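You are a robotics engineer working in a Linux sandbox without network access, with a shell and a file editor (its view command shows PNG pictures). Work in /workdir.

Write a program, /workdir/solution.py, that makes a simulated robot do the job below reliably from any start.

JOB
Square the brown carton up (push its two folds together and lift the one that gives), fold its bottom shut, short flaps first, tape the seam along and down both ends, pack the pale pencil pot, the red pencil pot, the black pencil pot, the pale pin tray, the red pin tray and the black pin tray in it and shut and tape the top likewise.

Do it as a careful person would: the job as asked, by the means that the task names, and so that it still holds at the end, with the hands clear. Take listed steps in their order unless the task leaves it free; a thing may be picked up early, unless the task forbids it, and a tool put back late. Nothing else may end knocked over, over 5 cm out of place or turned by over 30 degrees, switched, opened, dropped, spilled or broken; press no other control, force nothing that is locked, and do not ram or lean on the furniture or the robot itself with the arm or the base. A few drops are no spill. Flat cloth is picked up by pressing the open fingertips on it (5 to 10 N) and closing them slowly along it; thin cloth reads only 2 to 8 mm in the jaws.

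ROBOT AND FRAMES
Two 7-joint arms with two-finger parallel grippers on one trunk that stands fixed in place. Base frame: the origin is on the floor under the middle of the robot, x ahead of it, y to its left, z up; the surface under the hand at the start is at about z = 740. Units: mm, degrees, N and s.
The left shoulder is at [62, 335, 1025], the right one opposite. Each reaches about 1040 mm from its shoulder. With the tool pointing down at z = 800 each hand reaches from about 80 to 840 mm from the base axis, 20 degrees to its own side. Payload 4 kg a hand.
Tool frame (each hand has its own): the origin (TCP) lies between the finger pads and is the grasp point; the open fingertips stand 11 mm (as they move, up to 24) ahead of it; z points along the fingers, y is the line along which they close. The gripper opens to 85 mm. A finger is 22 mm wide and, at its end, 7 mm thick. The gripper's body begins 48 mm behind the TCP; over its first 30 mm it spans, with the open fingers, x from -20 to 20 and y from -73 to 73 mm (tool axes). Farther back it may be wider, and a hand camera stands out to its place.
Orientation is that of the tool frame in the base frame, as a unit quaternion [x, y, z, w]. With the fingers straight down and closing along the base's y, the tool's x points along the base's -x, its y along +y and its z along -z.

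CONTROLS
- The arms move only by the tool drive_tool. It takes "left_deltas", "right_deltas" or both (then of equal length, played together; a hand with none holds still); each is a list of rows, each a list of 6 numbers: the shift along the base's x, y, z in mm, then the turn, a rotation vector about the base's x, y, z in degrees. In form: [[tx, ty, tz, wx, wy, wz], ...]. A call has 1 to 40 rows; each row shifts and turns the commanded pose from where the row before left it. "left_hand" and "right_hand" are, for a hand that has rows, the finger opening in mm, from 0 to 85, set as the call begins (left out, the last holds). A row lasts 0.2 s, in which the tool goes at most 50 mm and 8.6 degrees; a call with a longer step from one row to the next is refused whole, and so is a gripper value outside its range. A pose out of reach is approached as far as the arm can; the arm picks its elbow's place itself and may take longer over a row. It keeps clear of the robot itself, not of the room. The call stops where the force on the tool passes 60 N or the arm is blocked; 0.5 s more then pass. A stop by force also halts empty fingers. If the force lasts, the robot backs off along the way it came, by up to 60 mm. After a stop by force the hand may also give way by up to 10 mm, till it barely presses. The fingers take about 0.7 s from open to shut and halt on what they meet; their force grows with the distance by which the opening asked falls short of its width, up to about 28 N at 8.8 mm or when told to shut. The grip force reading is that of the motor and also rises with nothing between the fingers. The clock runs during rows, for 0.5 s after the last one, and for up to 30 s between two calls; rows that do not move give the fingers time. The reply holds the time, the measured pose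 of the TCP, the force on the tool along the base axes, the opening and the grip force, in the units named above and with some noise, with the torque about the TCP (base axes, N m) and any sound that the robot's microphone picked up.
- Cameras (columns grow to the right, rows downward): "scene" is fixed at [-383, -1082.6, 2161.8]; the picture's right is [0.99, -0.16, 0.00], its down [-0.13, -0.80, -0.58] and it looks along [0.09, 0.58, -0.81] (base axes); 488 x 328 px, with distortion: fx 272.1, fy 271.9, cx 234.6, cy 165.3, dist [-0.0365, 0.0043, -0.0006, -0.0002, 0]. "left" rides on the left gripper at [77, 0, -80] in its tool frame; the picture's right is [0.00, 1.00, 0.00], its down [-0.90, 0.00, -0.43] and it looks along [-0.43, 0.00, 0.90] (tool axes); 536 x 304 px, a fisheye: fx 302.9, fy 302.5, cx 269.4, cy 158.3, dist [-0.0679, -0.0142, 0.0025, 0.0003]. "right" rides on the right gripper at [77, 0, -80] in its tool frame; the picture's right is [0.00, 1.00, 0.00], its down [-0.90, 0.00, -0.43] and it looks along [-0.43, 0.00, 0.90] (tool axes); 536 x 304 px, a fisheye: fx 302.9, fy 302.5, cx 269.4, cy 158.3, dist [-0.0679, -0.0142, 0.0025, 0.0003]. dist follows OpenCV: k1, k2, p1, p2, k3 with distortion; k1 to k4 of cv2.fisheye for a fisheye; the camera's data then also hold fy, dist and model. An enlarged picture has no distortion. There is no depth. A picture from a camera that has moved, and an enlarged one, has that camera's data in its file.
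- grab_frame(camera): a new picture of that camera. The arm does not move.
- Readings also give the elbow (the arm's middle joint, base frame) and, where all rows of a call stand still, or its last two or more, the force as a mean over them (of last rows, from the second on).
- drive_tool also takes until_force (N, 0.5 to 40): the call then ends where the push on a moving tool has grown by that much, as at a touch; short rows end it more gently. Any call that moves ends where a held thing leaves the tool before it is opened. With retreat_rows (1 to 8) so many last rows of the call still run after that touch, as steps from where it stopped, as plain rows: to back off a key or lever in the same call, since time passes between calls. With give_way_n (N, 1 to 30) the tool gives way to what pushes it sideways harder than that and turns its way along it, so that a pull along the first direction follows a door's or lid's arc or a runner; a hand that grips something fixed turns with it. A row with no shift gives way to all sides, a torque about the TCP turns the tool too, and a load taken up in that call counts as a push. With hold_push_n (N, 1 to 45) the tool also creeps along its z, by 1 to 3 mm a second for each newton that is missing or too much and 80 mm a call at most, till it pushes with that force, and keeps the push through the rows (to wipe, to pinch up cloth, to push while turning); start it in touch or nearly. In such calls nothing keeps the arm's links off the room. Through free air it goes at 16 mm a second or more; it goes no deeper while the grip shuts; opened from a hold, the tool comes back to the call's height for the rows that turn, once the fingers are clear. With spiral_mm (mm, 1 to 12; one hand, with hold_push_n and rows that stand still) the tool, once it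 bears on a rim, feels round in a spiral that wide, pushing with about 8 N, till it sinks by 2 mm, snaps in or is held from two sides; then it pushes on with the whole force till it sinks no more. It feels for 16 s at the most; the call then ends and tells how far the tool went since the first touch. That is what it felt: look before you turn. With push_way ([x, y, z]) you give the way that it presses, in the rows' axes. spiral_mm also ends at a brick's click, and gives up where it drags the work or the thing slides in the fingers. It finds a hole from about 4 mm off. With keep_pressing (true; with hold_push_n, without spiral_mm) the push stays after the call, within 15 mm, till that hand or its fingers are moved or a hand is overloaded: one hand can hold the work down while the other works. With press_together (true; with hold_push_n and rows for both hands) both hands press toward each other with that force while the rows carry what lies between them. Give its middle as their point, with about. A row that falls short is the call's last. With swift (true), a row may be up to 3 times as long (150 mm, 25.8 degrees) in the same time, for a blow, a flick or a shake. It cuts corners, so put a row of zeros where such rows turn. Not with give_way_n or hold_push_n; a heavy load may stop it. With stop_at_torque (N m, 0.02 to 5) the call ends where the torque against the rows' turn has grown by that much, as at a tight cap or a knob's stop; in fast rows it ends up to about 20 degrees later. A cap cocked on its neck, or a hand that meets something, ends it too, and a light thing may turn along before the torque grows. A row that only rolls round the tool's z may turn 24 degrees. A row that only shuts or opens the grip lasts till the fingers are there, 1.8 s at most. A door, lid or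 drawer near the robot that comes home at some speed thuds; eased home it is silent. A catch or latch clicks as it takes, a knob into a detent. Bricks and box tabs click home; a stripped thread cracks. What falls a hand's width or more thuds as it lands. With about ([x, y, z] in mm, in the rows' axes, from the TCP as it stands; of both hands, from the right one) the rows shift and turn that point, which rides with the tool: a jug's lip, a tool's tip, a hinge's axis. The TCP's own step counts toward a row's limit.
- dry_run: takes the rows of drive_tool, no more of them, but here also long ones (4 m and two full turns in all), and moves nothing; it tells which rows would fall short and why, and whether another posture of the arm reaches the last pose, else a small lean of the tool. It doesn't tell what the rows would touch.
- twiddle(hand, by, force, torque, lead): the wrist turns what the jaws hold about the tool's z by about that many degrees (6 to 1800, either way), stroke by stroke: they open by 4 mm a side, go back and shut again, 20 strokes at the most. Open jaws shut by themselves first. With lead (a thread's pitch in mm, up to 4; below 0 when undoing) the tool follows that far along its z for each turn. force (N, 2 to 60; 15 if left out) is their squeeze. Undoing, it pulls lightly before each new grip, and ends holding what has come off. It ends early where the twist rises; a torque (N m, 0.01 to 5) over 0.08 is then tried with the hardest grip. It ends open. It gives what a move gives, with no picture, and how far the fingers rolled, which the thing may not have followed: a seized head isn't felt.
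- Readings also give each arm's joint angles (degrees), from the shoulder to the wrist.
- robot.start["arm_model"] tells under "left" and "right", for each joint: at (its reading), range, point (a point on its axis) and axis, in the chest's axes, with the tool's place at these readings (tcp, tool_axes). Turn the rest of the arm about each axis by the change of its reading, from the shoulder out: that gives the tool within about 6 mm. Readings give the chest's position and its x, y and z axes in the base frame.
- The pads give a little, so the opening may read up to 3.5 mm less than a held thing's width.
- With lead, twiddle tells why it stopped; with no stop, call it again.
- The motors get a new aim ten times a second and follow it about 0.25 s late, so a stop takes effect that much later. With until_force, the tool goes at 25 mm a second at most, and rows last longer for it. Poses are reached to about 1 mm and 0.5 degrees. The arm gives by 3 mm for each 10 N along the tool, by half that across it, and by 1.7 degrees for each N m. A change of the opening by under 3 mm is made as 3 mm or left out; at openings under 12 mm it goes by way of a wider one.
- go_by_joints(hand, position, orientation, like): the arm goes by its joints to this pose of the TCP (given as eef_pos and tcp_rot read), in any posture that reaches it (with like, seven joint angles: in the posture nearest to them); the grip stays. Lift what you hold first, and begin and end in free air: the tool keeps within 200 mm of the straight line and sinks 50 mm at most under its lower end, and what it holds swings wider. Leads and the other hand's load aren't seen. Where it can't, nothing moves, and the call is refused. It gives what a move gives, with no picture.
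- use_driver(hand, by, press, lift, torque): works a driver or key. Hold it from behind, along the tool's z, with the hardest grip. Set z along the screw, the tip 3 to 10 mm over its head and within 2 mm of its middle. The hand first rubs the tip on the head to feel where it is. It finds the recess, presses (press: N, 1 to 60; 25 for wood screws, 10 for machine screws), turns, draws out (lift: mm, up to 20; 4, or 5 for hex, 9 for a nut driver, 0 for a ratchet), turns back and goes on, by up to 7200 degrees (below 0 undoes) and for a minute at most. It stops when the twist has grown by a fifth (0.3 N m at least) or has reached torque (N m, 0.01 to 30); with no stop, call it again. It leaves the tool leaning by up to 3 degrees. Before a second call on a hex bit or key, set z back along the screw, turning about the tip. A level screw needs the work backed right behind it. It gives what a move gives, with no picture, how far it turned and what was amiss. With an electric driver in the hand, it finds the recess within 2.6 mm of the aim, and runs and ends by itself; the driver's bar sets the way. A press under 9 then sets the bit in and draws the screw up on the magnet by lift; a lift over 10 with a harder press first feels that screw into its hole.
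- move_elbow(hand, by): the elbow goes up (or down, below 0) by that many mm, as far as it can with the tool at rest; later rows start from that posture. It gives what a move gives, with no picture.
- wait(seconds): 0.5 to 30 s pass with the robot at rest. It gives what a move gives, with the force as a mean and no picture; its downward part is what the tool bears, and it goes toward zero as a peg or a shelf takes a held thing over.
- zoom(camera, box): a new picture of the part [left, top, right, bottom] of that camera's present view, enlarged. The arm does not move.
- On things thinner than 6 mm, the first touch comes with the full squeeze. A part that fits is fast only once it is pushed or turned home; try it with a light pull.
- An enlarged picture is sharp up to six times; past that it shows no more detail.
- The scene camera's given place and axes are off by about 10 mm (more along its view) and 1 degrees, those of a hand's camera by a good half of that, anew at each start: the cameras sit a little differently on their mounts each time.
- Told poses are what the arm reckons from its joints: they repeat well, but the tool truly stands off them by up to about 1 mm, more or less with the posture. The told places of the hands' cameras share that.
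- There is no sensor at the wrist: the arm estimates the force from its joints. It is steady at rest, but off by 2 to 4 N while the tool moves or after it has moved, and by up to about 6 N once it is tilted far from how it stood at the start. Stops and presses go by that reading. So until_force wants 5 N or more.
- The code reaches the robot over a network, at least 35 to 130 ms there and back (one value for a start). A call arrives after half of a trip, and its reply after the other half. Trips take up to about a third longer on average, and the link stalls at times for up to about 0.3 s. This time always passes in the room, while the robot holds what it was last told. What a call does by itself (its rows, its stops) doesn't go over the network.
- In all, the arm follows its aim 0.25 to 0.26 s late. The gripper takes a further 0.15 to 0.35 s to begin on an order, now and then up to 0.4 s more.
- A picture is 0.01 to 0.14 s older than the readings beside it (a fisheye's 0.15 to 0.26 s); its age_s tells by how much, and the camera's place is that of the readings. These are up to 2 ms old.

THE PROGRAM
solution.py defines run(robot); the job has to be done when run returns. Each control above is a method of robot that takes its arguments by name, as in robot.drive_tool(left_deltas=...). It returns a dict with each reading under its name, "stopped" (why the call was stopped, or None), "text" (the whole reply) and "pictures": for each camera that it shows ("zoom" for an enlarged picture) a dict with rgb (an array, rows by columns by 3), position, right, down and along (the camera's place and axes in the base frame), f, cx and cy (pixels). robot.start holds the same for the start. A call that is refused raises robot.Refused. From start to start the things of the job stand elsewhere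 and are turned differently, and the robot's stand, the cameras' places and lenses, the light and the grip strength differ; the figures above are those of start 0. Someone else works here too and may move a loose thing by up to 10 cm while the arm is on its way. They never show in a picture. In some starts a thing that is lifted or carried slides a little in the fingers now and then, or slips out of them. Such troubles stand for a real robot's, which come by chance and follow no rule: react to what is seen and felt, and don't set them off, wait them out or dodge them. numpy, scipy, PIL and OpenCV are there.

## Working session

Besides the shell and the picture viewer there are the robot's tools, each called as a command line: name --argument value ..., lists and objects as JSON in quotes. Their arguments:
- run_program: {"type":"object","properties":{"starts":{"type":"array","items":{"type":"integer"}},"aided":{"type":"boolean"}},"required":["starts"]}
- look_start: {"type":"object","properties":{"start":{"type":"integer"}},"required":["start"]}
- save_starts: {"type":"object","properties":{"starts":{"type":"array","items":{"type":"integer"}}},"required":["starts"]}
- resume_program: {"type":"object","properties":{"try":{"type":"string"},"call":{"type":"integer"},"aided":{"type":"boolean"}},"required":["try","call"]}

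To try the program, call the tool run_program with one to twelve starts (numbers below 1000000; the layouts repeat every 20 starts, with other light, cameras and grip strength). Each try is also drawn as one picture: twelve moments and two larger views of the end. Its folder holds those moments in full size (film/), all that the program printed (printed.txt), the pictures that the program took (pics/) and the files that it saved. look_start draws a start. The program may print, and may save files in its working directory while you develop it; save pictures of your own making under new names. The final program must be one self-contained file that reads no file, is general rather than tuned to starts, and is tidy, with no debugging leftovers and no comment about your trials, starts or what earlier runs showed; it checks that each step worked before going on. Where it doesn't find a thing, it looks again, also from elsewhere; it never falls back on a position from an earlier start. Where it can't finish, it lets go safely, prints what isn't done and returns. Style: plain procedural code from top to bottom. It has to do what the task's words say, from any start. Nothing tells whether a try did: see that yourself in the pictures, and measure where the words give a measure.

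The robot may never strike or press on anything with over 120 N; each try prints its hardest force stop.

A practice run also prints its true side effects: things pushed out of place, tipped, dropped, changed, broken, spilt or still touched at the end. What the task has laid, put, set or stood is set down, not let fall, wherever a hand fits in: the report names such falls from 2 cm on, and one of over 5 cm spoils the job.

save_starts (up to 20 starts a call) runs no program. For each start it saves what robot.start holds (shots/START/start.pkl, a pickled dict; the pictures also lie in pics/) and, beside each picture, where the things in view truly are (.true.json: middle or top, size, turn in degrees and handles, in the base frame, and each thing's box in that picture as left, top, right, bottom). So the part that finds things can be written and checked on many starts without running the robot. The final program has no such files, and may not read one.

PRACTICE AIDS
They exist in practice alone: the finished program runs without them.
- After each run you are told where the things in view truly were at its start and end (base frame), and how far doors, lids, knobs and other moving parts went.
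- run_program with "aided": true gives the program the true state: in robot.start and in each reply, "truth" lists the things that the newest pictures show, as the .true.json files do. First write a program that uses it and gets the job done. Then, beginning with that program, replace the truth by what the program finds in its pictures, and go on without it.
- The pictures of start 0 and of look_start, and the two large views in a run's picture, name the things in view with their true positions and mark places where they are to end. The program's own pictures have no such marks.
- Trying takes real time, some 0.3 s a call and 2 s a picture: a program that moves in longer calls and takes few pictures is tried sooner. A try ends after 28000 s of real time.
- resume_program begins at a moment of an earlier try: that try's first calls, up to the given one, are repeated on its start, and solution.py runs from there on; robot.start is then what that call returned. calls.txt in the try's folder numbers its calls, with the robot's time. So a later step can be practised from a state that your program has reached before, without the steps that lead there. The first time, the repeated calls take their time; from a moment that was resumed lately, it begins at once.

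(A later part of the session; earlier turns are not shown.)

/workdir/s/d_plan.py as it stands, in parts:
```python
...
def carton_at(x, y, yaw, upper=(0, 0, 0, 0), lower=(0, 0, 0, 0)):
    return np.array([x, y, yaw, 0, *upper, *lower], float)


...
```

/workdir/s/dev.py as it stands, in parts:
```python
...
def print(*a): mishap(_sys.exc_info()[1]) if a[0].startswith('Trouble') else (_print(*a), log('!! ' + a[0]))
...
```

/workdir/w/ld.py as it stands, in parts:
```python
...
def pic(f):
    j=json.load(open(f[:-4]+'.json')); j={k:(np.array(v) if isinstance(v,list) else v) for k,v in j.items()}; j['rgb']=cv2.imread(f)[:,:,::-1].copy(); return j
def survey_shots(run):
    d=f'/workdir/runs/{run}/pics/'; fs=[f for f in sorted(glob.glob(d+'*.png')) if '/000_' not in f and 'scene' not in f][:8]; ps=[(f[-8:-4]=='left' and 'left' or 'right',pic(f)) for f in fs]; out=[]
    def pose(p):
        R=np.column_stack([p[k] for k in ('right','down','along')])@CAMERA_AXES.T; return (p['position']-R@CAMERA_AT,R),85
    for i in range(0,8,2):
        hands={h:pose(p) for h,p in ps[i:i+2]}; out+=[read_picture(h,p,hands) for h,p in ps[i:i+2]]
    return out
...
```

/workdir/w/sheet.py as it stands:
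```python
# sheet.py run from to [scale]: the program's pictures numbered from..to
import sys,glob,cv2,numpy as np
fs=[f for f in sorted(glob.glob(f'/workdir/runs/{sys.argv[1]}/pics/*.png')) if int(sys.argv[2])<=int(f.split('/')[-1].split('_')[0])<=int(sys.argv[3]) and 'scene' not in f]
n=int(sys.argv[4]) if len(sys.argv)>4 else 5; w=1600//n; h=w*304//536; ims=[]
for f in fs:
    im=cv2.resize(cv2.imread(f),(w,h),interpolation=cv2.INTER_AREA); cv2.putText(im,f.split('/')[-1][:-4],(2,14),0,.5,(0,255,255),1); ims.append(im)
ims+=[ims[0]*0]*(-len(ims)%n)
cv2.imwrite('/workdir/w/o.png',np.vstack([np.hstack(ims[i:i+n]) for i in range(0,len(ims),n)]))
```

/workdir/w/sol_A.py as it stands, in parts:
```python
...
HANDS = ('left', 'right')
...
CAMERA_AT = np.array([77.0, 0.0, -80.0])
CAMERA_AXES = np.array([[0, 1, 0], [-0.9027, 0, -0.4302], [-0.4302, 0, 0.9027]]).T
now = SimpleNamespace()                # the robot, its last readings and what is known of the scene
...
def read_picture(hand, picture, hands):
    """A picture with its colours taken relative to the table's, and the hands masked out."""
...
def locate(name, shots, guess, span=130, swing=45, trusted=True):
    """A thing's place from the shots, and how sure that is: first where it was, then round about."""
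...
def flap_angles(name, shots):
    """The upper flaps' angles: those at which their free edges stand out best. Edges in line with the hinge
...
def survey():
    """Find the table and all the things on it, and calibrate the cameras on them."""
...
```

View /workdir/w/o.png

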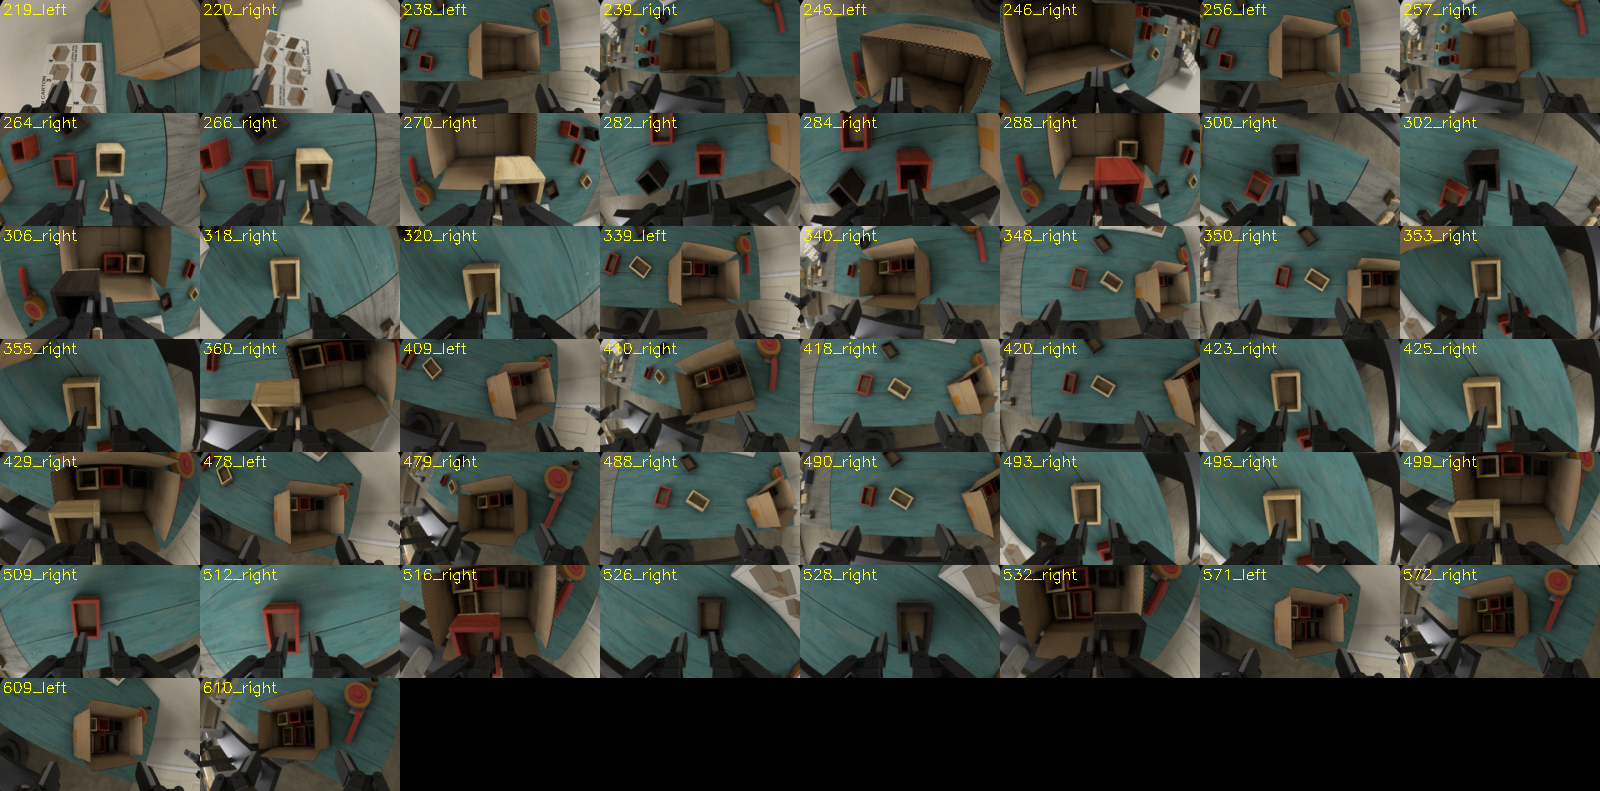

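```bash
cd /workdir; sed -n 1,110p s/d_plan.py; sed -n 160,340p s/d_plan.py
```

```text
# ---------------------------------------------------------------- poses of the hands at their work

def holding_at(point, rotation, offset):
    """The pose that has the tool-frame offset at the point."""
    return point - rotation @ np.array(offset, float), rotation


def touching(point, normal, rotation, gap=0, finger=0):
    """The pose with the fingertips (or finger -1 or 1 alone) against a surface."""
    slope = np.abs(normal @ rotation)
    stand_off = 11 * slope[0] + (3.5 if finger else gap / 2 + 7) * slope[1]
    return holding_at(point + normal * stand_off, rotation, (0, finger * (gap / 2 + 3.5), tip_reach(gap)))


def view_pose(eye, target, picture_down):
    along = unit(np.subtract(target, eye))
    down = unit(picture_down - along * (picture_down @ along))
    return holding_at(np.array(eye, float), np.column_stack([np.cross(down, along), down, along]) @ CAMERA_AXES.T, CAMERA_AT)


def squaring_pose(hand, place, angle, apart=0):
    """Fingertips at a fold of the flat carton, its walls opened by angle; past square, it tips up."""
    u = heading(place[2])[0]
    foot = np.array([*place[:2], TABLE]) + u * np.interp(angle, [10, 70], [30, 110])
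    squeeze, tipped = np.interp(angle, [2, 10, 25, 60], [10, 8, 3, 1]) - apart, max(0, angle - 82) * 47 / 53
    wall = angle - tipped
    if hand == 'left':
        lean, overlap = np.interp(angle, [15, 80, 100], [6, 15, 28]), 0
        point = foot - u * (220 * cos(tipped) - squeeze + 3 * sin(wall)) + UP * (2.5 + 220 * sin(tipped))
    else:
        lean, overlap = np.interp(angle, [30, 80, 135], [10, -15, 0]), np.interp(angle, [25, 60], [0, 3])
        point = foot + u * (160 * cos(wall) - squeeze + 3 * sin(wall)) + UP * (3.1 + 160 * sin(wall))
    out = SIDE[hand] * u
    return holding_at(point, tool_axes(-UP * cos(lean) - out * sin(lean), out), (-11, 0, tip_reach(50) - overlap))


def dragging_pose(place, away, height):
    """Two fingertips over the flat carton, that far from its middle line."""
    u, v = heading(place[2])
    return touching(np.array([*place[:2], TABLE + height]) + 60 * u + away * v, UP, tool_axes(-UP, v), 85)


def carrying_height(name, place, goal_name, goal):
    """How high the carton's middle has to go for it to roll, and to pass over what is in its way."""
    corners = np.vstack(solids_of(others(carton(), 'leaflet')))
    in_the_way = any((np.abs((corners - [x, y, 0]) @ turn(UP, yaw))[:, :2] < [135, 175]).all(1).any()
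                     for x, y, yaw in between(place[:3], goal[:3]))
    return TABLE + (180 if goal_name != 'upright carton' else 125 if goal_name != name else 70) + 55 * in_the_way


def carrying_path(hand, name, place, goal_name, goal, style):
    """A hand's path as it presses on an end wall and lifts the carton to goal. To give it a new attitude,
    it rolls it a quarter turn away from the robot."""
    lean, roll = style
    start, end = carton_frame(name, place)[0], carton_frame(goal_name, np.r_[goal[:3], 0])[0]
    u, v = heading(place[2])
    out, back = SIDE[hand] * u, UP * cos(roll) - v * sin(roll)
    rotation = tool_axes(-out * sin(lean) - back * cos(lean), back)
    spot = 110 * out + (25 * UP if name == 'lying carton' else 2 * UP - 25 * v)

    def pose(share, height, stand_off):
        rolled = turn(UP, share * (goal[2] - place[2])) @ turn(u, -90 * share * (goal_name != name))
        middle = np.r_[(start + share * (end - start))[:2], height]
        return holding_at(middle + rolled @ (spot + out * stand_off), rolled @ rotation, (11, 0, tip_reach(SPREAD)))
    top = carrying_height(name, place, goal_name, goal)
    return ([pose(0, start[2], 28), pose(0, start[2], -4)] + [pose(share, top, -4) for share in np.linspace(0, 1, 7)]
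            + [pose(1, end[2] + 15, -4), pose(1, end[2], -4), pose(1, end[2], 28)])


def top_of(name):
    """The middle of the standing carton's top, at the height of the long flaps' hinges, and u and v."""
    middle, axes = carton_frame(name, now.places[name])
    return middle + HALF_HEIGHT * UP, axes[:, 0], axes[:, 1]


def flap_face(top, out, short, angle, reach):
    """A point of an upper flap, reach from its hinge and folded in by angle, and its outer normal."""
    hinge = top + (112 * out - 4 * UP if short else 82 * out)
    return hinge + reach * (UP * cos(angle) - out * sin(angle)), out * cos(angle) + UP * sin(angle)


def gun_grip(slant):
    """The hand's pose on the handle in the gun's frame, slanted back from the roll's axle."""
    return np.array([-50.0, -17, 2]), tool_axes([sin(slant), 0, -cos(slant)], np.array([1.0, 0, 0]))


def on_lying_gun(place, grip):
    """The hand's pose on the gun as it lies on its plate. Overturned, it is taken further from the plate,
    which is then on top."""
    rotation, (x, y, z) = turn(UP, place[2]), grip[0]
    spot = (min(x, -78), -y, z) if len(place) > 3 else (x, y, z)
    return np.array([*place[:2], GUN_HEIGHT]) + rotation @ spot, rotation @ grip[1]


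def on_taping_gun(roller, u, pitch, grip):
    """The hand's pose with the gun's roller at that point and its handle pitched up from -u."""
    nose, back = u * cos(pitch) - UP * sin(pitch), u * sin(pitch) + UP * cos(pitch)
    rotation = np.column_stack([nose, back, np.cross(nose, back)])
    return roller + rotation @ (grip[0] - ROLLER), rotation @ grip[1]


def rolling_pose(point, normal, u, pitch, grip, force):
    """The hand's pose that presses the roller on the point, allowing for how the arm and the grip give."""
    lever = on_taping_gun(0, u, pitch, grip)[0] / 145
    give = force * (0.35 * normal + np.cross(np.cross(lever, normal), lever))
    return on_taping_gun(point + 12 * normal - give, u, pitch, grip)


def pulling_path(place, shift, swerve):
    """The hand's path as two outstretched fingertips drag the gun by the top of its roll."""
    roll = shape('tape gun', place)[0]
    spot = np.r_[roll.mean(0)[:2], roll[:, 2].max()]
    way = turn(UP, swerve) @ unit((spot - SHOULDER['right']) * [1, 1, 0])
    pose = touching(spot, UP, tool_axes(way - UP, UP), 45)
    return [shifted(pose, 100 * UP - 40 * way)] + [shifted(pose, share * shift + rise * UP)
                                                   for share, rise in ((0, 15), (0, -7), (1, -7), (1, 60))]


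def tipping_path(name, goal, leans, flip, quarter):
    """From above a fallen pot or tray, gripped across it, to goal. On the way the hand's lean may change
    so that the side that lay ahead comes on top."""
    def pose(place, lean):
        u = heading(place[2] + 90 * quarter)[0]
        fingers = u * sin(lean) - UP * cos(lean)
        return shape(name, place)[0].mean(0) - 15 * fingers, tool_axes(fingers, flip * (u * cos(lean) + UP * sin(lean)))
    pick, put = pose(now.places[name], leans[0]), pose(tipped(goal, leans), leans[1])
    back = shifted(pick, -45 * pick[1][:, 2])
    above = shifted(back, UP * (110 + pick[0][2] - back[0][2]))
    return [above, back, pick, back, above, shifted(put, 110 * UP), put]


def width_of(name, quarter):
    """A pot's or tray's width, as it lies, between the fingers of tipping_path."""
    return np.ptp(shape(name, now.places[name])[0] @ heading(now.places[name][2] + 90 * quarter)[1])


def tipped(place, leans):
    """The place of a fallen pot or tray once the hand has changed its lean so, seen from the hand's side."""
    if leans[0] == leans[1]:
        return place
    return np.r_[place[:3], Rotation.from_matrix(spin([0, -90, 0]) @ spin(place[3:])).as_rotvec(degrees=True)]


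def item_grip(name):
    """The hand's pose astride a wall of a pot or tray, in a frame under the thing's middle that is turned
    like the carton it will stand in, and that frame's place in the carton: pots in a row at the far wall,
    trays at the near one. Each time its place is found blocked, a thing is given the next."""
    near, column = divmod((list(ITEMS).index(name) + now.blocked.count(name)) % 6, 3)
    row, toward_middle = np.multiply((44, -4.5) if ITEMS[name] is POT else (31, -12), -1 if near else 1)
    position = np.array([(23, 23, -23)[column], toward_middle, ITEMS[name][2] - 20 + tip_reach(0)])
    floor = (8, 4, 8)[column]
    return (position, tool_axes(-UP, np.array([0, toward_middle, 0]))), np.array([(-64, -4, 64)[column], row, floor])


def item_path(name, quarter, goal=None):
    """From above a pot or tray, gripped by one of its walls, to its place in the carton or to goal on the table."""
    (grip, slot), place, carton = item_grip(name), now.places[name], now.places['upright carton']
    at_table, in_carton = turn(UP, place[2] + 90 * quarter), turn(UP, carton[2])
    pick = np.array([*place[:2], TABLE]) + at_table @ grip[0], at_table @ grip[1]
    if goal is None:
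        put = np.array([*carton[:2], TABLE]) + in_carton @ (slot + grip[0]), in_carton @ grip[1]
    else:
        put = shifted(pick, np.r_[goal[:2] - place[:2], 0])
    low, high = 85 * UP, (2 * HALF_HEIGHT + FLAP + 25) * UP
    clear_of_leaflet = shifted(pick, [min(0, put[0][0] + 60 - pick[0][0]), 0, 0])
    path = [shifted(pick, 100 * UP), pick, shifted(pick, low)]
    if goal is not None:
        return path + [shifted(clear_of_leaflet, low), shifted(put, low), put]
    way = (clear_of_leaflet[0] - [*carton[:2], 0]) * [1, 1, 0]
    if np.linalg.norm(way) > 240:
        beside = shifted(clear_of_leaflet, 240 * unit(way) - way)
        path += [shifted(clear_of_leaflet, low), shifted(beside, low)]
    return path + [shifted(path[-1], high - low), shifted(put, high), put]


# ---------------------------------------------------------------- choosing places and grips

def skin(solids):
    """Points spread over the solids' surfaces."""
    points = []
    for solid in solids:
        if len(solid) == 8:
            edges = solid[[4, 2, 1]] - solid[0]
            grid = block(*[np.linspace(0, 1, min(9, int(np.linalg.norm(edge) / 22) + 2)) for edge in edges])
            solid = solid[0] + grid[(grid % 1 == 0).any(1)] @ edges
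        points.append(solid)
    return np.vstack(points)


def hand_skin(poses, gap):
    points = skin(hand_blocks(gap))
    return np.vstack([points @ rotation.T + position for position, rotation in poses])


def obstacles(places):
    """The bounding planes of each solid of these things."""
    return [np.unique(ConvexHull(solid).equations.round(3), axis=0) for solid in solids_of(places)]


def clearance(points, planes):
    return min((points @ plane[:, :3].T + plane[:, 3]).max(1).min() for plane in planes)


def crowding(points, planes, room):
    """A cost that is 0 with room to spare and leaps at a touch."""
    clear = clearance(points, planes)
    return (4 * max(0, 1 - clear / room)) ** 2 + 50 * (clear < 1)


def stretch(hand, poses):
    """A cost for poses that bring the wrist too near the shoulder or too far from it."""
    spans = [np.linalg.norm(position - WRIST * rotation[:, 2] - SHOULDER[hand]) for position, rotation in poses]
    return (max(0, 285 - min(spans), max(spans) - 700) / 10) ** 2


def overhang(points, axis=None):
    """How far the points reach past the table's edge."""
    return (points[..., :2] @ now.table_edges[:, :2].T + now.table_edges[:, 2]).max(axis)


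def cheapest(options, preference, *costs):
    """The option with the least sum of its preference and costs, and that sum. Cheap costs come first."""
    queue = sorted((preference(option), 0, i) for i, option in enumerate(options))
    while queue[0][1] < len(costs):
        total, counted, i = queue.pop(0)
        insort(queue, (total + costs[counted](options[i]), counted + 1, i))
    return options[queue[0][2]], queue[0][0]


def between(first, second, count=5):
    return np.linspace(first, second, count)


def apart(first, second):
    return np.linalg.norm([*(first - second)[:2], 2 * ((first[2] - second[2] + 180) % 360 - 180)])


def sliding(name, goal):
    """A cost for coming too near other things while sliding to goal."""
    place, planes = now.places[name], obstacles(others(name))
    room = min(12, clearance(skin(shape(name, place)), planes)) - 2
    return max(0, room - clearance(skin([s for p in between(place, goal, 9) for s in shape(name, p)]), planes)) ** 2


def handy_place(in_the_way=lambda place: 0):
    """The nearest place to slide the gun to, where it is easy to take up or, if it has fallen, to put right."""
    gun, planes = now.places['tape gun'], obstacles(others('tape gun'))

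    def path(place):
        if len(place) > 3:
            return laying_path(place)[1::3] if place[3] < 135 else overturning_path(place, 180)[1::4]
        return [shifted(on_lying_gun(place, gun_grip(50)), rise * UP) for rise in (320, 0)]

    def straight_wrist(place):
        """Where the handle points at the shoulder, the wrist may come to bend the wrong way for taping."""
        bearing = np.degrees(np.arctan2(*(place[:2] - SHOULDER['right'][:2])[::-1]))
        return (max(0, 36 + bearing - place[2]) / 5) ** 2 * (len(place) == 3)

    def footing(place):
        body = skin(shape('tape gun', place))
        return ((max(0, overhang(body) + 25) / 4) ** 2 + stretch('right', path(place))
                + crowding(np.vstack([body, hand_skin(path(place)[1:], 45)]), planes, 25))
    options = [gun] + [np.r_[gun[:2] + (x, y), yaw, gun[3:]] for x in range(-160, 161, 40) for y in range(-200, 161, 40)
                       for yaw in (np.clip(gun[2], -25, 45), 0, 15, 30)]
    return cheapest(options, lambda p: (p != gun).any() * (1.5 + np.linalg.norm((p - gun)[:3] / [150, 150, 60])),
                    straight_wrist, in_the_way, footing, lambda p: sliding('tape gun', p),
                    lambda p: least_strain('right', path(p)) / 2)[0]


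def parking_place():
    """A handy place for the gun that leaves room for the carton."""
    at_fold = hand_skin([squaring_pose('right', now.places['flat carton'], 2, 45)], 50)
    return handy_place(lambda place: (max(0, np.vstack(shape('tape gun', place))[:, 1].max() + 480) / 25) ** 2
                       + crowding(at_fold, obstacles({'tape gun': place}), 10))


def home_place():
    """Where the gun lay at first or, if the carton stands close to that, a little aside."""
    planes = obstacles(others('tape gun'))

    def footing(place):
        body = skin(shape('tape gun', place))
        return (crowding(np.vstack([body, hand_skin([on_lying_gun(place, gun_grip(0))], 45)]), planes, 18)
                + sliding('tape gun', place) / 4)
    options = [now.gun_home + length * heading(yaw)[0] for length in (0, 9, 18, 27) for yaw in range(0, 360, 30)]
    return cheapest(options, lambda place: apart(place, now.gun_home) / 9, footing)[0]


def way_with_gun(path):
```

```bash
cd /workdir/w; sed -n 340,520p ../s/d_plan.py | sed -n 35,200p; cat > rp.py <<'E'
from ld import *
def report(*a): pass
def hpose(p):
    R=np.column_stack([p[k] for k in ('right','down','along')])@CAMERA_AXES.T; return (p['position']-R@CAMERA_AT,R)
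def shots_of(run,*ns,gap=85):
    ps={}
    for n in ns:
        f=[f for f in glob.glob(f'/workdir/runs/{run}/pics/{n:03d}_*.png')][0]; ps['left' if 'left' in f[-9:] else 'right']=pic(f)
    hands={h:(hpose(p),gap) for h,p in ps.items()}
    return [read_picture(h,p,hands) for h,p in ps.items()]
def do_survey(run):
    global shoot_whole_table,look_at
    now.mount={h:np.zeros(6) for h in HANDS}; now.table_colour={}; now.planned={}
    import ld
    ld.shoot_whole_table=lambda: survey_shots(run); ld.look_at=lambda n: print('look_at',n); ld.report=report
    ld.survey()
E
cat > t1.py <<'E'
from rp import *
import sys
run=sys.argv[1]; do_survey(run); print(now.places)
del now.places['flat carton']
def loc(ns,guess,span=130,gap=85):
    sh=shots_of(run,*ns,gap=gap); p,s=locate('upright carton',sh,guess,span,45); print(ns,p[:8].round(),round(s,2),[x.hands[x.hand][0][0].round() for x in sh]); return p
if '137' in run:
    g=carton_at(360,-320,-90,lower=(90,)*4)
    for ns in ((257,258),(263,264),(286,287),(290,291),(313,314),(318,319),(660,661)): p=loc(ns,g)
    g=carton_at(480,0,-50,lower=(90,)*4,upper=(0,0,-16,-16))
    for ns in ((385,386),(429,430),(533,534),(588,589)): p=loc(ns,g); 
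    g=loc((429,430),g)
    for ns in ((397,),(442,),(458,),(487,),(490,),(496,),(508,),(514,)): loc(ns,g,gap=5)
else:
    g=carton_at(430,-420,-90,lower=(90,)*4,upper=(0,0,-16,-16))
    g=loc((256,257),g)
    for ns in ((270,),(288,),(306,)): loc(ns,g,gap=5)
    g=loc((339,340),g); loc((348,),g); loc((350,),g); loc((360,),g,gap=5); g=loc((409,410),g); loc((420,),g); loc((429,),g,gap=5); g=loc((478,479),g); loc((499,),g,gap=5); loc((571,572),g)
E
export OMP_NUM_THREADS=1; (python3 t1.py 095_start137 > t137.txt 2>&1 &) ; python3 t1.py 095_start138; sleep 5; cat t137.txt; nproc
```

```text
    return shift, cheapest(range(-90, 151, 30),
                           lambda swerve: abs(swerve) / 60 + stretch('right', pulling_path(place, shift, swerve)),
                           lambda swerve: crowding(hand_skin(pulling_path(place, shift, swerve), 45), planes, 20),
                           lambda swerve: least_strain('right', pulling_path(place, shift, swerve)))[0]


def squared_place(flat):
    """Where the carton will lie on its side once it is squared."""
    return np.r_[flat[:2] + 18 * heading(flat[2])[0][:2], flat[2], 12, np.zeros(8)]


def squaring_place():
    """The nearest place for the flat carton where the fingers get at both folds, and after that at both ends."""
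    carton, planes = now.places['flat carton'], obstacles(others('flat carton'))

    def paths(place):
        return {hand: [squaring_pose(hand, place, 2, 16)] + [squaring_pose(hand, place, a) for a in (40, 82, 135)]
                for hand in HANDS}

    def lifting(place):
        ends = 'lying carton', squared_place(place), 'inverted carton', place
        return sum(min(stretch(hand, carrying_path(hand, *ends, style)[:3]) for style in STYLES) for hand in HANDS)

    def dragging(place):
        return sliding('flat carton', place) + (max(0, overhang(skin(shape('flat carton', place))) - 25) / 5) ** 2
    options = [carton + shift for shift in product(range(-60, 61, 15), range(-120, 91, 15), (-20, -10, 0, 10))]
    return cheapest(options, lambda p: (p != carton).any() * (2 + np.linalg.norm((p - carton) / [40, 40, 10])),
                    lambda p: crowding(hand_skin(sum(paths(p).values(), []), 50), planes, 6), lifting, dragging,
                    lambda p: sum(least_strain(hand, path) for hand, path in paths(p).items()) / 4)[0]


def carrying_style(hand, name, place, goal_name, goal, planes):
    """How the hand best leans and rolls to take the carton to goal, and the cost of that."""
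    def path(style):
        return carrying_path(hand, name, place, goal_name, goal, style)
    return cheapest(STYLES, lambda style: (58 - style[0]) / 10 + stretch(hand, path(style)),
                    lambda style: crowding(hand_skin(path(style), SPREAD), planes + [TABLE_TOP], 12),
                    lambda style: least_strain(hand, path(style)[1::3] + path(style)[-1:]) / 2)


def carton_at(x, y, yaw, upper=(0, 0, 0, 0), lower=(0, 0, 0, 0)):
    return np.array([x, y, yaw, 0, *upper, *lower], float)


def resting_place(goal):
    """Where the carton lies on its side on its way to standing upright at goal."""
    return carton_at(*goal[:2] + 35 * heading(goal[2])[1][:2], goal[2], lower=goal[8:])


def taping_reach(place):
    """The cost of taping there: at the left end the right wrist lies far across, near the mast and the left arm."""
    u, v = heading(place[2])
    wrist = place[:2] - (460 * u + 190 * v)[:2]
    room_at_mast = 11 + 0.55 * wrist[0] - 0.4 * wrist[1] - 1.6 * place[2]
    return ((max(0, 140 - room_at_mast) / 9) ** 2 + (max(0, wrist[1] - 80) / 45) ** 2
            + ((place[0] - 450) / 110) ** 2 + ((place[1] + 300) / 150) ** 2 + ((place[2] + 73) / 20) ** 2)


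def work_place(name, goal_name):
    """Where to stand the carton: free all round, fit for taping, and where the hands can take it."""
    place, things = now.places[name], others(name)
    planes, leaflet = obstacles(things), obstacles({'leaflet': things['leaflet']})
    gun_home = obstacles({'tape gun': now.gun_home})
    gun_hand = hand_skin([on_lying_gun(now.gun_home, gun_grip(0))], 45)
    upright = goal_name == 'upright carton'

    def footing(goal):
        body = skin(shape(goal_name, goal))
        above = skin([block((-190, 190), (-170, 170), (75, 200))]) @ turn(UP, goal[2]).T + carton_frame(goal_name, goal)[0]
        cost = taping_reach(goal) + crowding(body, planes, 50 if upright else 25) + crowding(above, leaflet, 15)
        cost += stretch('left', [shifted(pose, 40 * UP) for pose in steadying_poses(goal_name, goal)])
        if upright:
            cost += crowding(skin(shape('lying carton', resting_place(goal))), planes, 15)
            leeway = np.r_[18 * unit(goal[:2] - now.gun_home[:2]), 0]
            cost += crowding(body + leeway, gun_home, 16) + crowding(gun_hand - leeway, obstacles({goal_name: goal}), 12)
        return cost + max(0, overhang(body) + 20) ** 2

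    def carrying(goal):
        stops = [(name, place)] + [('lying carton', resting_place(goal))] * upright + [(goal_name, goal)]
        return sum(carrying_style(hand, *first, *second, planes)[1]
                   for first, second in zip(stops, stops[1:]) for hand in HANDS) / 2
    options = [carton_at(*p, lower=(90 * upright,) * 4)
               for p in product(range(340, 601, 20), range(-420, -59, 20), (-90, -80, -70, -60))]
    options = sorted(sorted(options, key=taping_reach)[:600], key=footing)
    return cheapest([goal for yaw in (-90, -80, -70, -60) for goal in [o for o in options if o[2] == yaw][:4]],
                    footing, lambda goal: least_strain('right', taping_path(goal_name, goal)) / 3, carrying)[0]


def open_place(name, room):
    """A place within both hands' reach for a pot or tray, with that much room round it if there is any."""
    planes = obstacles(others(name))

    def footing(goal):
        body = skin(shape(name, goal))
        return crowding(body, planes, room) + max(0, overhang(body) + 40) ** 2
    goals = [np.r_[x, y, now.places[name][2:]] for x in range(280, 561, 20) for y in range(-140, 201, 20)]
    return cheapest(goals, lambda goal: np.linalg.norm(goal[:2] - [420, 0]) / 60, footing)[0]


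def tipping_choice(name):
    """The hand and the path's values that do best to give a fallen pot or tray a quarter turn, and their cost.
    Where it stands, or lies too close to something for that, it is only moved, to where it can be turned."""
    def path(option):
        return tipping_path(name, *option[1:])

    def preference(option):
        width, leans = width_of(name, option[4]), option[2]
        return (leans[0] == leans[1]) * (30 + abs(leans[0]) / 25 + 8 * (width > 75)) + stretch(option[0], path(option))

    def next_grip(goal):
        return crowding(hand_skin(tipping_path(name, goal, (-20, -20), 1, 0)[-2:], 70), planes, 20) - abs(goal[2]) / 60
    planes, place = obstacles(others(name)), open_place(name, 110)
    goals = [np.r_[place[:2], yaw, place[3:]] for yaw in range(-180, 180, 30)] * (len(place) > 3)
    options = [(hand, goal, (lean, lean), flip, quarter) for hand, goal, lean, flip, quarter
               in product(HANDS, sorted(goals, key=next_grip)[:3] or [place], (0, 25, -25, 45, -45), (1, -1), (0, 1))]
    options += [(hand, goal, leans, flip, 0) for hand, goal, (leans, flip)
                in product(HANDS, goals, (((-20, 70), 1), ((-45, 45), 1), ((-45, 45), -1)))]
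    return cheapest(options, preference,
                    lambda option: crowding(hand_skin(path(option), min(85, width_of(name, option[4]) + 18)), planes, 15),
                    lambda option: least_strain(option[0], path(option)))


def packing_choice(name):
    """The hand and the wall to grip that do best for a pot or tray, and their cost. Where no hand reaches both
    the thing and the carton, the choice also holds a place where the left hand leaves it for the right."""
    planes = obstacles(others(name))
    quarters = range(4) if ITEMS[name] is POT else (1, 3)

    def choice(hands, goal):
        return cheapest([(hand, quarter, goal) for hand in hands for quarter in quarters],
                        lambda option: stretch(option[0], item_path(name, *option[1:])),
                        lambda option: crowding(hand_skin(item_path(name, *option[1:])[:3], 24), planes, 8),
                        lambda option: least_strain(option[0], item_path(name, *option[1:])))
    direct = choice(HANDS, None)
    if direct[1] < 10:
        return direct
    relay = choice(['left'], open_place(name, 50))
    return relay if relay[1] + 6 < direct[1] else direct


def hemmed_in(name):
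    """Whether a standing pot or tray has to be moved aside before a hand gets at one of its walls."""
    cost = packing_choice(name)[1]
    return cost > 45 and tipping_choice(name)[1] < cost + 10
{'flat carton': array([ 475.9 , -356.05,  -70.67]), 'tape gun': array([ 616.65, -676.97,  -16.62]), 'leaflet': array([ 833.99, -303.76,  -85.29]), 'pale pencil pot': array([447.43,  99.53, -11.55]), 'red pencil pot': array([367.68, -93.77, -11.42]), 'black pencil pot': array([351.51,  46.82,  19.26]), 'pale pin tray': array([589.92,  93.16,  57.3 ]), 'red pin tray': array([460.9 , -11.06, -14.13]), 'black pin tray': array([ 627.49, -114.54,   33.79])}
(256, 257) [ 404. -382.  -88.    0.   -0.    2.    8.  -15.] 0.9 [array([ 335., -223., 1105.]), array([ 344., -544., 1108.])]
(270,) [ 400. -380.  -88.    0.    4.    0.   16.  -15.] 0.99 [array([ 440., -341., 1025.])]
(288,) [ 400. -385.  -88.    0.    1.    2.    8.  -20.] 0.95 [array([ 442., -400., 1022.])]
(306,) [ 399. -388.  -88.   -0.   -1.    3.    8.  -16.] 0.98 [array([ 442., -423., 1026.])]
(339, 340) [ 404. -383.  -88.   -0.    1.    2.   15.  -15.] 0.94 [array([ 336., -225., 1105.]), array([ 347., -545., 1107.])]
(348,) [ 407. -382.  -88.    0.    1.    1.   14.  -16.] 0.94 [array([ 373.,  -28., 1094.])]
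(350,) [ 405. -381.  -89.    0.    1.    2.   15.  -17.] 1.0 [array([ 425., -146., 1080.])]
(360,) [ 409. -440.  -77.   -0.    1.    1.   15.    7.] 0.63 [array([ 386., -342.,  988.])]
(409, 410) [ 440. -535.  -64.   -0.    1.    3.   17.  -15.] 0.86 [array([ 311., -304., 1106.]), array([ 385., -618., 1108.])]
(420,) [ 442. -533.  -64.   -0.    1.    3.   17.  -17.] 0.93 [array([ 395., -205., 1080.])]
(429,) [ 442. -536.  -64.   -0.    1.    5.   23.  -16.] 0.93 [array([ 435., -492.,  989.])]
(478, 479) [ 439. -534.  -64.    0.    3.    2.   20.  -16.] 0.96 [array([ 340., -380., 1104.]), array([ 482., -694., 1111.])]
(499,) [ 441. -533.  -64.    0.    2.    3.   27.  -17.] 0.92 [array([ 406., -504.,  988.])]
(571, 572) [ 438. -533.  -64.    0.    2.    1.   24.  -16.] 0.91 [array([ 315., -382., 1110.]), array([ 452., -703., 1106.])]
1
```

save_starts --starts '[200,201,202,203,204,205,206,207,208,209,210,211,212,213,214,215,216,217,218,219]'

```text
shots/200: start.pkl, pics/000_scene.true.json, pics/000_right.true.json, pics/000_left.true.json
shots/201: start.pkl, pics/000_scene.true.json, pics/000_right.true.json, pics/000_left.true.json
shots/202: start.pkl, pics/000_scene.true.json, pics/000_right.true.json, pics/000_left.true.json
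shots/203: start.pkl, pics/000_scene.true.json, pics/000_right.true.json, pics/000_left.true.json
shots/204: start.pkl, pics/000_scene.true.json, pics/000_right.true.json, pics/000_left.true.json
shots/205: start.pkl, pics/000_scene.true.json, pics/000_right.true.json, pics/000_left.true.json
shots/206: start.pkl, pics/000_scene.true.json, pics/000_right.true.json, pics/000_left.true.json
shots/207: start.pkl, pics/000_scene.true.json, pics/000_right.true.json, pics/000_left.true.json
shots/208: start.pkl, pics/000_scene.true.json, pics/000_right.true.json, pics/000_left.true.json
shots/209: start.pkl, pics/000_scene.true.json, pics/000_right.true.json, pics/000_left.true.json
shots/210: start.pkl, pics/000_scene.true.json, pics/000_right.true.json, pics/000_left.true.json
shots/211: start.pkl, pics/000_scene.true.json, pics/000_right.true.json, pics/000_left.true.json
shots/212: start.pkl, pics/000_scene.true.json, pics/000_right.true.json, pics/000_left.true.json
shots/213: start.pkl, pics/000_scene.true.json, pics/000_right.true.json, pics/000_left.true.json
shots/214: start.pkl, pics/000_scene.true.json, pics/000_right.true.json, pics/000_left.true.json
shots/215: start.pkl, pics/000_scene.true.json, pics/000_right.true.json, pics/000_left.true.json
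shots/216: start.pkl, pics/000_scene.true.json, pics/000_right.true.json, pics/000_left.true.json
shots/217: start.pkl, pics/000_scene.true.json, pics/000_right.true.json, pics/000_left.true.json
shots/218: start.pkl, pics/000_scene.true.json, pics/000_right.true.json, pics/000_left.true.json
shots/219: start.pkl, pics/000_scene.true.json, pics/000_right.true.json, pics/000_left.true.json
```

```bash
cd /workdir/w; cat t137.txt; cat ../s/a_head.py | sed -n 1,200p | grep -n "SURE\|GLIMPSED\|MAST\|SPREAD\|STYLES\|def hand_blocks" ; sed -n 350,410p ../runs/095_start138/calls.txt | awk '{printf "%s:%s:%s ", $1,$2,$4}'; python3 sheet.py 095_start138 353 360 3
```

```text
{'flat carton': array([ 351.87, -237.96,  -81.58]), 'tape gun': array([ 478.26, -527.82,   18.17]), 'leaflet': array([ 781.37, -231.64,  -84.74]), 'pale pencil pot': array([379.01, 190.77,   0.13]), 'red pencil pot': array([525.79, 189.3 ,  17.08]), 'black pencil pot': array([695.29, 142.28,   4.46]), 'pale pin tray': array([314.75,  29.6 ,  36.51]), 'red pin tray': array([467.7,  38.8, -56. ]), 'black pin tray': array([590.96,  55.57, -15.74])}
(257, 258) [ 326. -364.  -87.   -1.    0.    2.   -0.   -0.] 0.98 [array([ 297., -199., 1105.]), array([ 297., -521., 1108.])]
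(263, 264) [ 331. -352.  -93.   -0.    5.   -3.   -1.    2.] 0.55 [array([ 281., -352.,  985.]), array([ 371., -373.,  987.])]
(286, 287) [ 335. -343.  -84.   -0.   11.  -11.    2.    0.] 0.55 [array([ 255., -205., 1106.]), array([ 270., -526., 1108.])]
(290, 291) [ 333. -460.  -81.   -0.    0.   -0.    6.    8.] 0.6 [array([ 275., -354.,  985.]), array([ 366., -368.,  987.])]
(313, 314) [ 345. -357.  -82.    0.    0.   -3.    0.   -9.] 0.4 [array([ 242., -208., 1106.]), array([ 274., -527., 1108.])]
(318, 319) [ 306. -416.  -67.   -0.    0.  -17.    8.  -25.] 0.63 [array([ 264., -354.,  985.]), array([ 356., -367.,  987.])]
(660, 661) [ 360. -359.  -91.   -0.   -7.    0.   10.  -15.] 0.74 [array([ 296., -199., 1106.]), array([ 297., -520., 1108.])]
(385, 386) [430.  29. -57.  -0.  -1.   2. -15.  15.] 0.95 [array([ 290.,  132., 1107.]), array([ 463., -140., 1107.])]
(429, 430) [430.  29. -57.  -0.  -1.   1. -15.  15.] 0.96 [array([ 290.,  130., 1106.]), array([ 464., -139., 1108.])]
(533, 534) [514. -16. -52.  -1.  21.   2. -12. -17.] 0.87 [array([ 290.,  131., 1106.]), array([ 464., -139., 1109.])]
(588, 589) [500. -45. -35.  -1.  30.  -0. -11. -15.] 0.97 [array([ 378.,   20., 1106.]), array([ 589., -222., 1107.])]
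(429, 430) [430.  29. -57.  -0.  -1.   1. -15.  15.] 0.96 [array([ 290.,  130., 1106.]), array([ 464., -139., 1108.])]
(397,) [430.  27. -57.  -0.  -2.   1. -15.  23.] 0.91 [array([ 443.,   86., 1026.])]
(442,) [430.  29. -57.  -1.  -1.   1. -15.  25.] 0.97 [array([ 474.,   36., 1020.])]
(458,) [430.  27. -56.  -0.  -2.   2. -15.  21.] 0.95 [array([ 486.,   18., 1025.])]
(487,) [612.  41. -92.  -0.  21.   1. -22.  15.] 0.62 [array([ 477., -155., 1095.])]
(490,) [ 549.   47. -108.   -0.   -1.    1.  -15.   15.] 0.47 [array([ 564., -152.,  879.])]
(496,) [503. -91. -71.  -0.  -1.   3. -15.  15.] 0.02 [array([392.,  55., 990.])]
(508,) [482. -32. -29.  -0.  12.  -4.  -8.  16.] 0.42 [array([504.,  62., 879.])]
(514,) [504. -67. -51.  -0.  -1.   3.  17.  15.] 0.53 [array([ 405.,   54., 1094.])]
25:MAST = np.array([-60.0, 0.0])          # the post that stands behind and between the arms
33:SURE, GLIMPSED = 0.6, 0.4              # the share of an outline that pictures must bear out
34:STYLES = list(product((58, 48), (25, 40, 55, 70, 85)))   # how a hand may lean and roll on the carton's end
35:SPREAD = 66                            # the fingers' gap as they press on the carton's end
126:def hand_blocks(gap):
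350:966.2:drive_tool 351:968.2:drive_tool 352:969.1:drive_tool 353:970.4:drive_tool 354:974.4:drive_tool 355:977.3:drive_tool 356:978.8:drive_tool 357:981.4:drive_tool 358:983.5:drive_tool 359:988.1:drive_tool 360:989.0:drive_tool 361:998.0:go_by_joints 362:1000.1:drive_tool 363:1001.2:drive_tool 364:1001.3:grab_frame 365:1001.5:grab_frame 366:1005.1:drive_tool 367:1011.4:drive_tool 368:1012.2:drive_tool 369:1019.8:go_by_joints 370:1021.0:drive_tool 371:1022.1:drive_tool 372:1022.2:grab_frame 373:1024.1:drive_tool 374:1024.2:grab_frame 375:1025.8:drive_tool 376:1030.9:drive_tool 377:1031.2:grab_frame 378:1032.7:drive_tool 379:1032.8:grab_frame 380:1036.0:drive_tool 381:1038.6:drive_tool 382:1045.9:drive_tool 383:1046.0:grab_frame 384:1048.4:drive_tool 385:1049.2:drive_tool 386:1055.8:drive_tool 387:1056.8:drive_tool 388:1057.7:drive_tool 389:1059.0:drive_tool 390:1060.1:drive_tool 391:1061.2:drive_tool 392:1062.6:drive_tool 393:1063.6:drive_tool 394:1064.9:drive_tool 395:1066.2:drive_tool 396:1067.2:drive_tool 397:1068.3:drive_tool 398:1069.6:drive_tool 399:1070.7:drive_tool 400:1071.9:drive_tool 401:1073.3:drive_tool 402:1074.3:drive_tool 403:1075.8:drive_tool 404:1077.1:drive_tool 405:1078.1:drive_tool 406:1079.4:drive_tool 407:1080.8:drive_tool 408:1081.8:drive_tool 409:1083.5:drive_tool 410:1084.9:drive_tool 
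```

View /workdir/w/o.png

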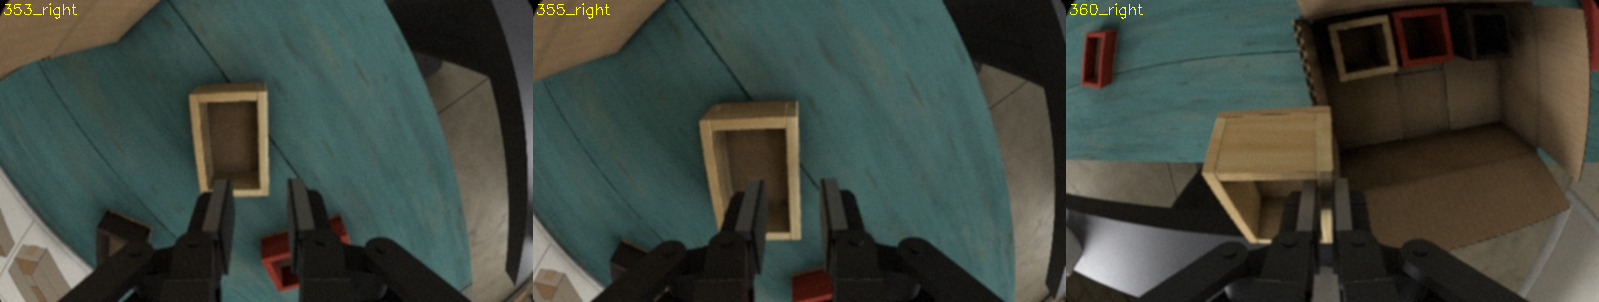

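```bash
cd /workdir/w; cat > t2.py <<'E'
from rp import *
run='095_start138'; do_survey(run); del now.places['flat carton']
def loc(ns,guess,span=130,gap=85):
    sh=shots_of(run,*ns,gap=gap); p,s=locate('upright carton',sh,guess,span,45); print(ns,guess[:8].round(),'->',p[:8].round(),round(s,2),flap_angles_of(p,sh)); return p
def flap_angles_of(p,sh):
    now.places['upright carton']=p; return flap_angles('upright carton',sh)
L=(90,)*4
g0=carton_at(402,-382,-88,(0,0,-16,-16),L)
loc((256,257),g0); g1=loc((339,340),g0); g2=loc((360,),g1,gap=5); g3=loc((409,410),g2); loc((409,410),g0); g4=loc((429,),g3,gap=5); loc((478,479),g4)
for g in (carton_at(420,-470,-70,(0,0,-16,-16),L),carton_at(470,-520,-64,(0,0,-16,-16),L),carton_at(410,-550,-64,(0,0,-16,-16),L)): loc((409,410),g); loc((478,479),g); loc((429,),g,gap=5)
E
OMP_NUM_THREADS=1 python3 t2.py | tail -n +2
cat > t3.py <<'E'
import glob,cv2,numpy as np
rows=[]
for d in sorted(glob.glob('/workdir/shots/*/pics'))+sorted(glob.glob('/workdir/runs/0[89]*/pics')):
    for h in ('left','right'):
        im=cv2.imread(f'{d}/000_{h}.png')
        if im is None: continue
        rgb=im[:,:,::-1].astype(np.float32)+2; r,g,b=rgb.transpose(2,0,1)
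        old=(g>1.2*r)&(b>1.08*r)&(g>40)
        cool=np.log((g+b)/2/r); br=g>40
        lv=np.percentile(cool[br],95); new=br&(cool>0.5*lv+0.0)
        m=np.median(rgb[br&(cool>lv-0.15)],axis=0)
        rows.append((round(m[2]/m[0],2),round(m[1]/m[0],2),m.round().tolist(),round(old.mean(),2),round((br&(cool>lv-0.15)).mean(),2),d.split('/')[-2],h))
rows.sort()
for r in rows[:14]+rows[-4:]: print(r)
print(len(rows), np.percentile([r[0] for r in rows],[1,5,25,50,75,99]), np.percentile([r[1] for r in rows],[0,1,5,25,50,75,99]))
E
python3 t3.py
```

```text
(339, 340) [ 402. -382.  -88.    0.    0.    0.  -16.  -16.] -> [ 404. -383.  -88.    0.    1.    2.  -10.  -15.] 0.94 [ -2  -2 -17 -17]
(360,) [ 404. -383.  -88.    0.    1.    2.  -10.  -15.] -> [ 411. -446.  -77.   -0.    3.    5.   -9.    6.] 0.82 [88  5 54  4]
(409, 410) [ 411. -446.  -77.   -0.    3.    5.   -9.    6.] -> [ 440. -535.  -64.   -0.    1.    3.   11.  -15.] 0.85 [ -1  -1 -16 -16]
(409, 410) [ 402. -382.  -88.    0.    0.    0.  -16.  -16.] -> [ 477. -516.  -64.   -0.    1.    3.  -23.   14.] 0.73 [ 88  88 -27  13]
(429,) [ 440. -535.  -64.   -0.    1.    3.   11.  -15.] -> [ 442. -536.  -64.   -0.    1.    5.   22.  -16.] 0.93 [ 88   4 -22 -17]
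(478, 479) [ 442. -536.  -64.   -0.    1.    5.   22.  -16.] -> [ 439. -534.  -64.   -0.    3.    2.   24.  -16.] 0.96 [  0  -1 -16 -16]
(409, 410) [ 420. -470.  -70.    0.    0.    0.  -16.  -16.] -> [ 477. -516.  -64.   -0.    1.    3.  -22.   14.] 0.74 [ 88  88 -27  13]
(478, 479) [ 420. -470.  -70.    0.    0.    0.  -16.  -16.] -> [ 451. -528.  -64.    0.    3.    2.    8.   -6.] 0.8 [ 88  88 -27  -6]
(429,) [ 420. -470.  -70.    0.    0.    0.  -16.  -16.] -> [ 520. -576. -104.    0.   -0.   -4.  -10.   -9.] 0.37 [88 88  3 -5]
(409, 410) [ 470. -520.  -64.    0.    0.    0.  -16.  -16.] -> [ 441. -534.  -64.    0.    1.    3.    7.  -15.] 0.8 [ -1  -1 -16 -16]
(478, 479) [ 470. -520.  -64.    0.    0.    0.  -16.  -16.] -> [ 462. -523.  -64.    0.    3.    2.   -1.    3.] 0.77 [ 88  88 -35   2]
(429,) [ 470. -520.  -64.    0.    0.    0.  -16.  -16.] -> [ 465. -500.  -65.    0.   15.  -12.  -21.  -16.] 0.82 [ 88  88 -18  26]
(409, 410) [ 410. -550.  -64.    0.    0.    0.  -16.  -16.] -> [ 477. -516.  -64.   -0.    1.    3.  -23.   14.] 0.73 [ 88  88 -27  13]
(478, 479) [ 410. -550.  -64.    0.    0.    0.  -16.  -16.] -> [ 465. -521.  -64.    0.    3.    2.   -4.    5.] 0.74 [88 88 -6  5]
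(429,) [ 410. -550.  -64.    0.    0.    0.  -16.  -16.] -> [ 427. -549.  -64.   -0.   -3.    8.  -14.  -11.] 0.88 [ 88  88   0 -14]
(np.float32(0.97), np.float32(1.21), [103.0, 125.0, 100.0], np.float64(0.0), np.float64(0.35), '095_start139', 'right')
(np.float32(1.06), np.float32(1.25), [80.0, 100.0, 85.0], np.float64(0.18), np.float64(0.39), '081_start53', 'left')
(np.float32(1.08), np.float32(1.27), [100.0, 127.0, 108.0], np.float64(0.19), np.float64(0.35), '207', 'left')
(np.float32(1.1), np.float32(1.32), [88.0, 116.0, 97.0], np.float64(0.25), np.float64(0.37), '206', 'right')
(np.float32(1.11), np.float32(1.28), [83.0, 106.0, 92.0], np.float64(0.3), np.float64(0.41), '201', 'left')
(np.float32(1.11), np.float32(1.29), [70.0, 90.0, 78.0], np.float64(0.32), np.float64(0.41), '083_start67', 'left')
(np.float32(1.11), np.float32(1.29), [89.0, 115.0, 99.0], np.float64(0.27), np.float64(0.36), '092_start131', 'right')
(np.float32(1.13), np.float32(1.31), [98.0, 128.0, 111.0], np.float64(0.28), np.float64(0.35), '088_start103', 'left')
(np.float32(1.14), np.float32(1.32), [85.0, 112.0, 97.0], np.float64(0.33), np.float64(0.38), '5', 'right')
(np.float32(1.14), np.float32(1.34), [80.0, 107.0, 91.0], np.float64(0.32), np.float64(0.37), '9', 'right')
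(np.float32(1.14), np.float32(1.35), [69.0, 93.0, 79.0], np.float64(0.32), np.float64(0.37), '083_start78', 'right')
(np.float32(1.15), np.float32(1.32), [79.0, 104.0, 91.0], np.float64(0.42), np.float64(0.48), '081_start53', 'right')
(np.float32(1.15), np.float32(1.32), [104.0, 137.0, 120.0], np.float64(0.32), np.float64(0.37), '212', 'right')
(np.float32(1.15), np.float32(1.33), [97.0, 129.0, 112.0], np.float64(0.36), np.float64(0.4), '086_start83', 'left')
(np.float32(1.52), np.float32(1.49), [89.0, 133.0, 135.0], np.float64(0.37), np.float64(0.35), '14', 'right')
(np.float32(1.59), np.float32(1.56), [82.0, 128.0, 130.0], np.float64(0.45), np.float64(0.41), '1', 'right')
(np.float32(1.59), np.float32(1.59), [88.0, 140.0, 140.0], np.float64(0.49), np.float64(0.45), '092_start129', 'left')
(np.float32(1.62), np.float32(1.59), [95.0, 151.0, 154.0], np.float64(0.44), np.float64(0.4), '087_start95', 'left')
258 [1.09140003 1.14999998 1.22000003 1.26999998 1.33000004 1.5501    ] [1.21000004 1.27569998 1.32000005 1.37       1.39999998 1.42999995
 1.56859999][ WARN:0@2.491] global loadsave.cpp:275 findDecoder imread_('/workdir/runs/080_start28/pics/000_left.png'): can't open/read file: check file path/integrity
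[ WARN:0@2.491] global loadsave.cpp:275 findDecoder imread_('/workdir/runs/080_start28/pics/000_right.png'): can't open/read file: check file path/integrity
[ WARN:0@4.030] global loadsave.cpp:275 findDecoder imread_('/workdir/runs/085_start70/pics/000_left.png'): can't open/read file: check file path/integrity
[ WARN:0@4.030] global loadsave.cpp:275 findDecoder imread_('/workdir/runs/085_start70/pics/000_right.png'): can't open/read file: check file path/integrity
[ WARN:0@6.059] global loadsave.cpp:275 findDecoder imread_('/workdir/runs/090_start109/pics/000_left.png'): can't open/read file: check file path/integrity
[ WARN:0@6.059] global loadsave.cpp:275 findDecoder imread_('/workdir/runs/090_start109/pics/000_right.png'): can't open/read file: check file path/integrity
[ WARN:0@6.940] global loadsave.cpp:275 findDecoder imread_('/workdir/runs/093_start127/pics/000_left.png'): can't open/read file: check file path/integrity
[ WARN:0@6.940] global loadsave.cpp:275 findDecoder imread_('/workdir/runs/093_start127/pics/000_right.png'): can't open/read file: check file path/integrity
[ WARN:0@6.940] global loadsave.cpp:275 findDecoder imread_('/workdir/runs/094_start126/pics/000_left.png'): can't open/read file: check file path/integrity
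[ WARN:0@6.940] global loadsave.cpp:275 findDecoder imread_('/workdir/runs/094_start126/pics/000_right.png'): can't open/read file: check file path/integrity
```

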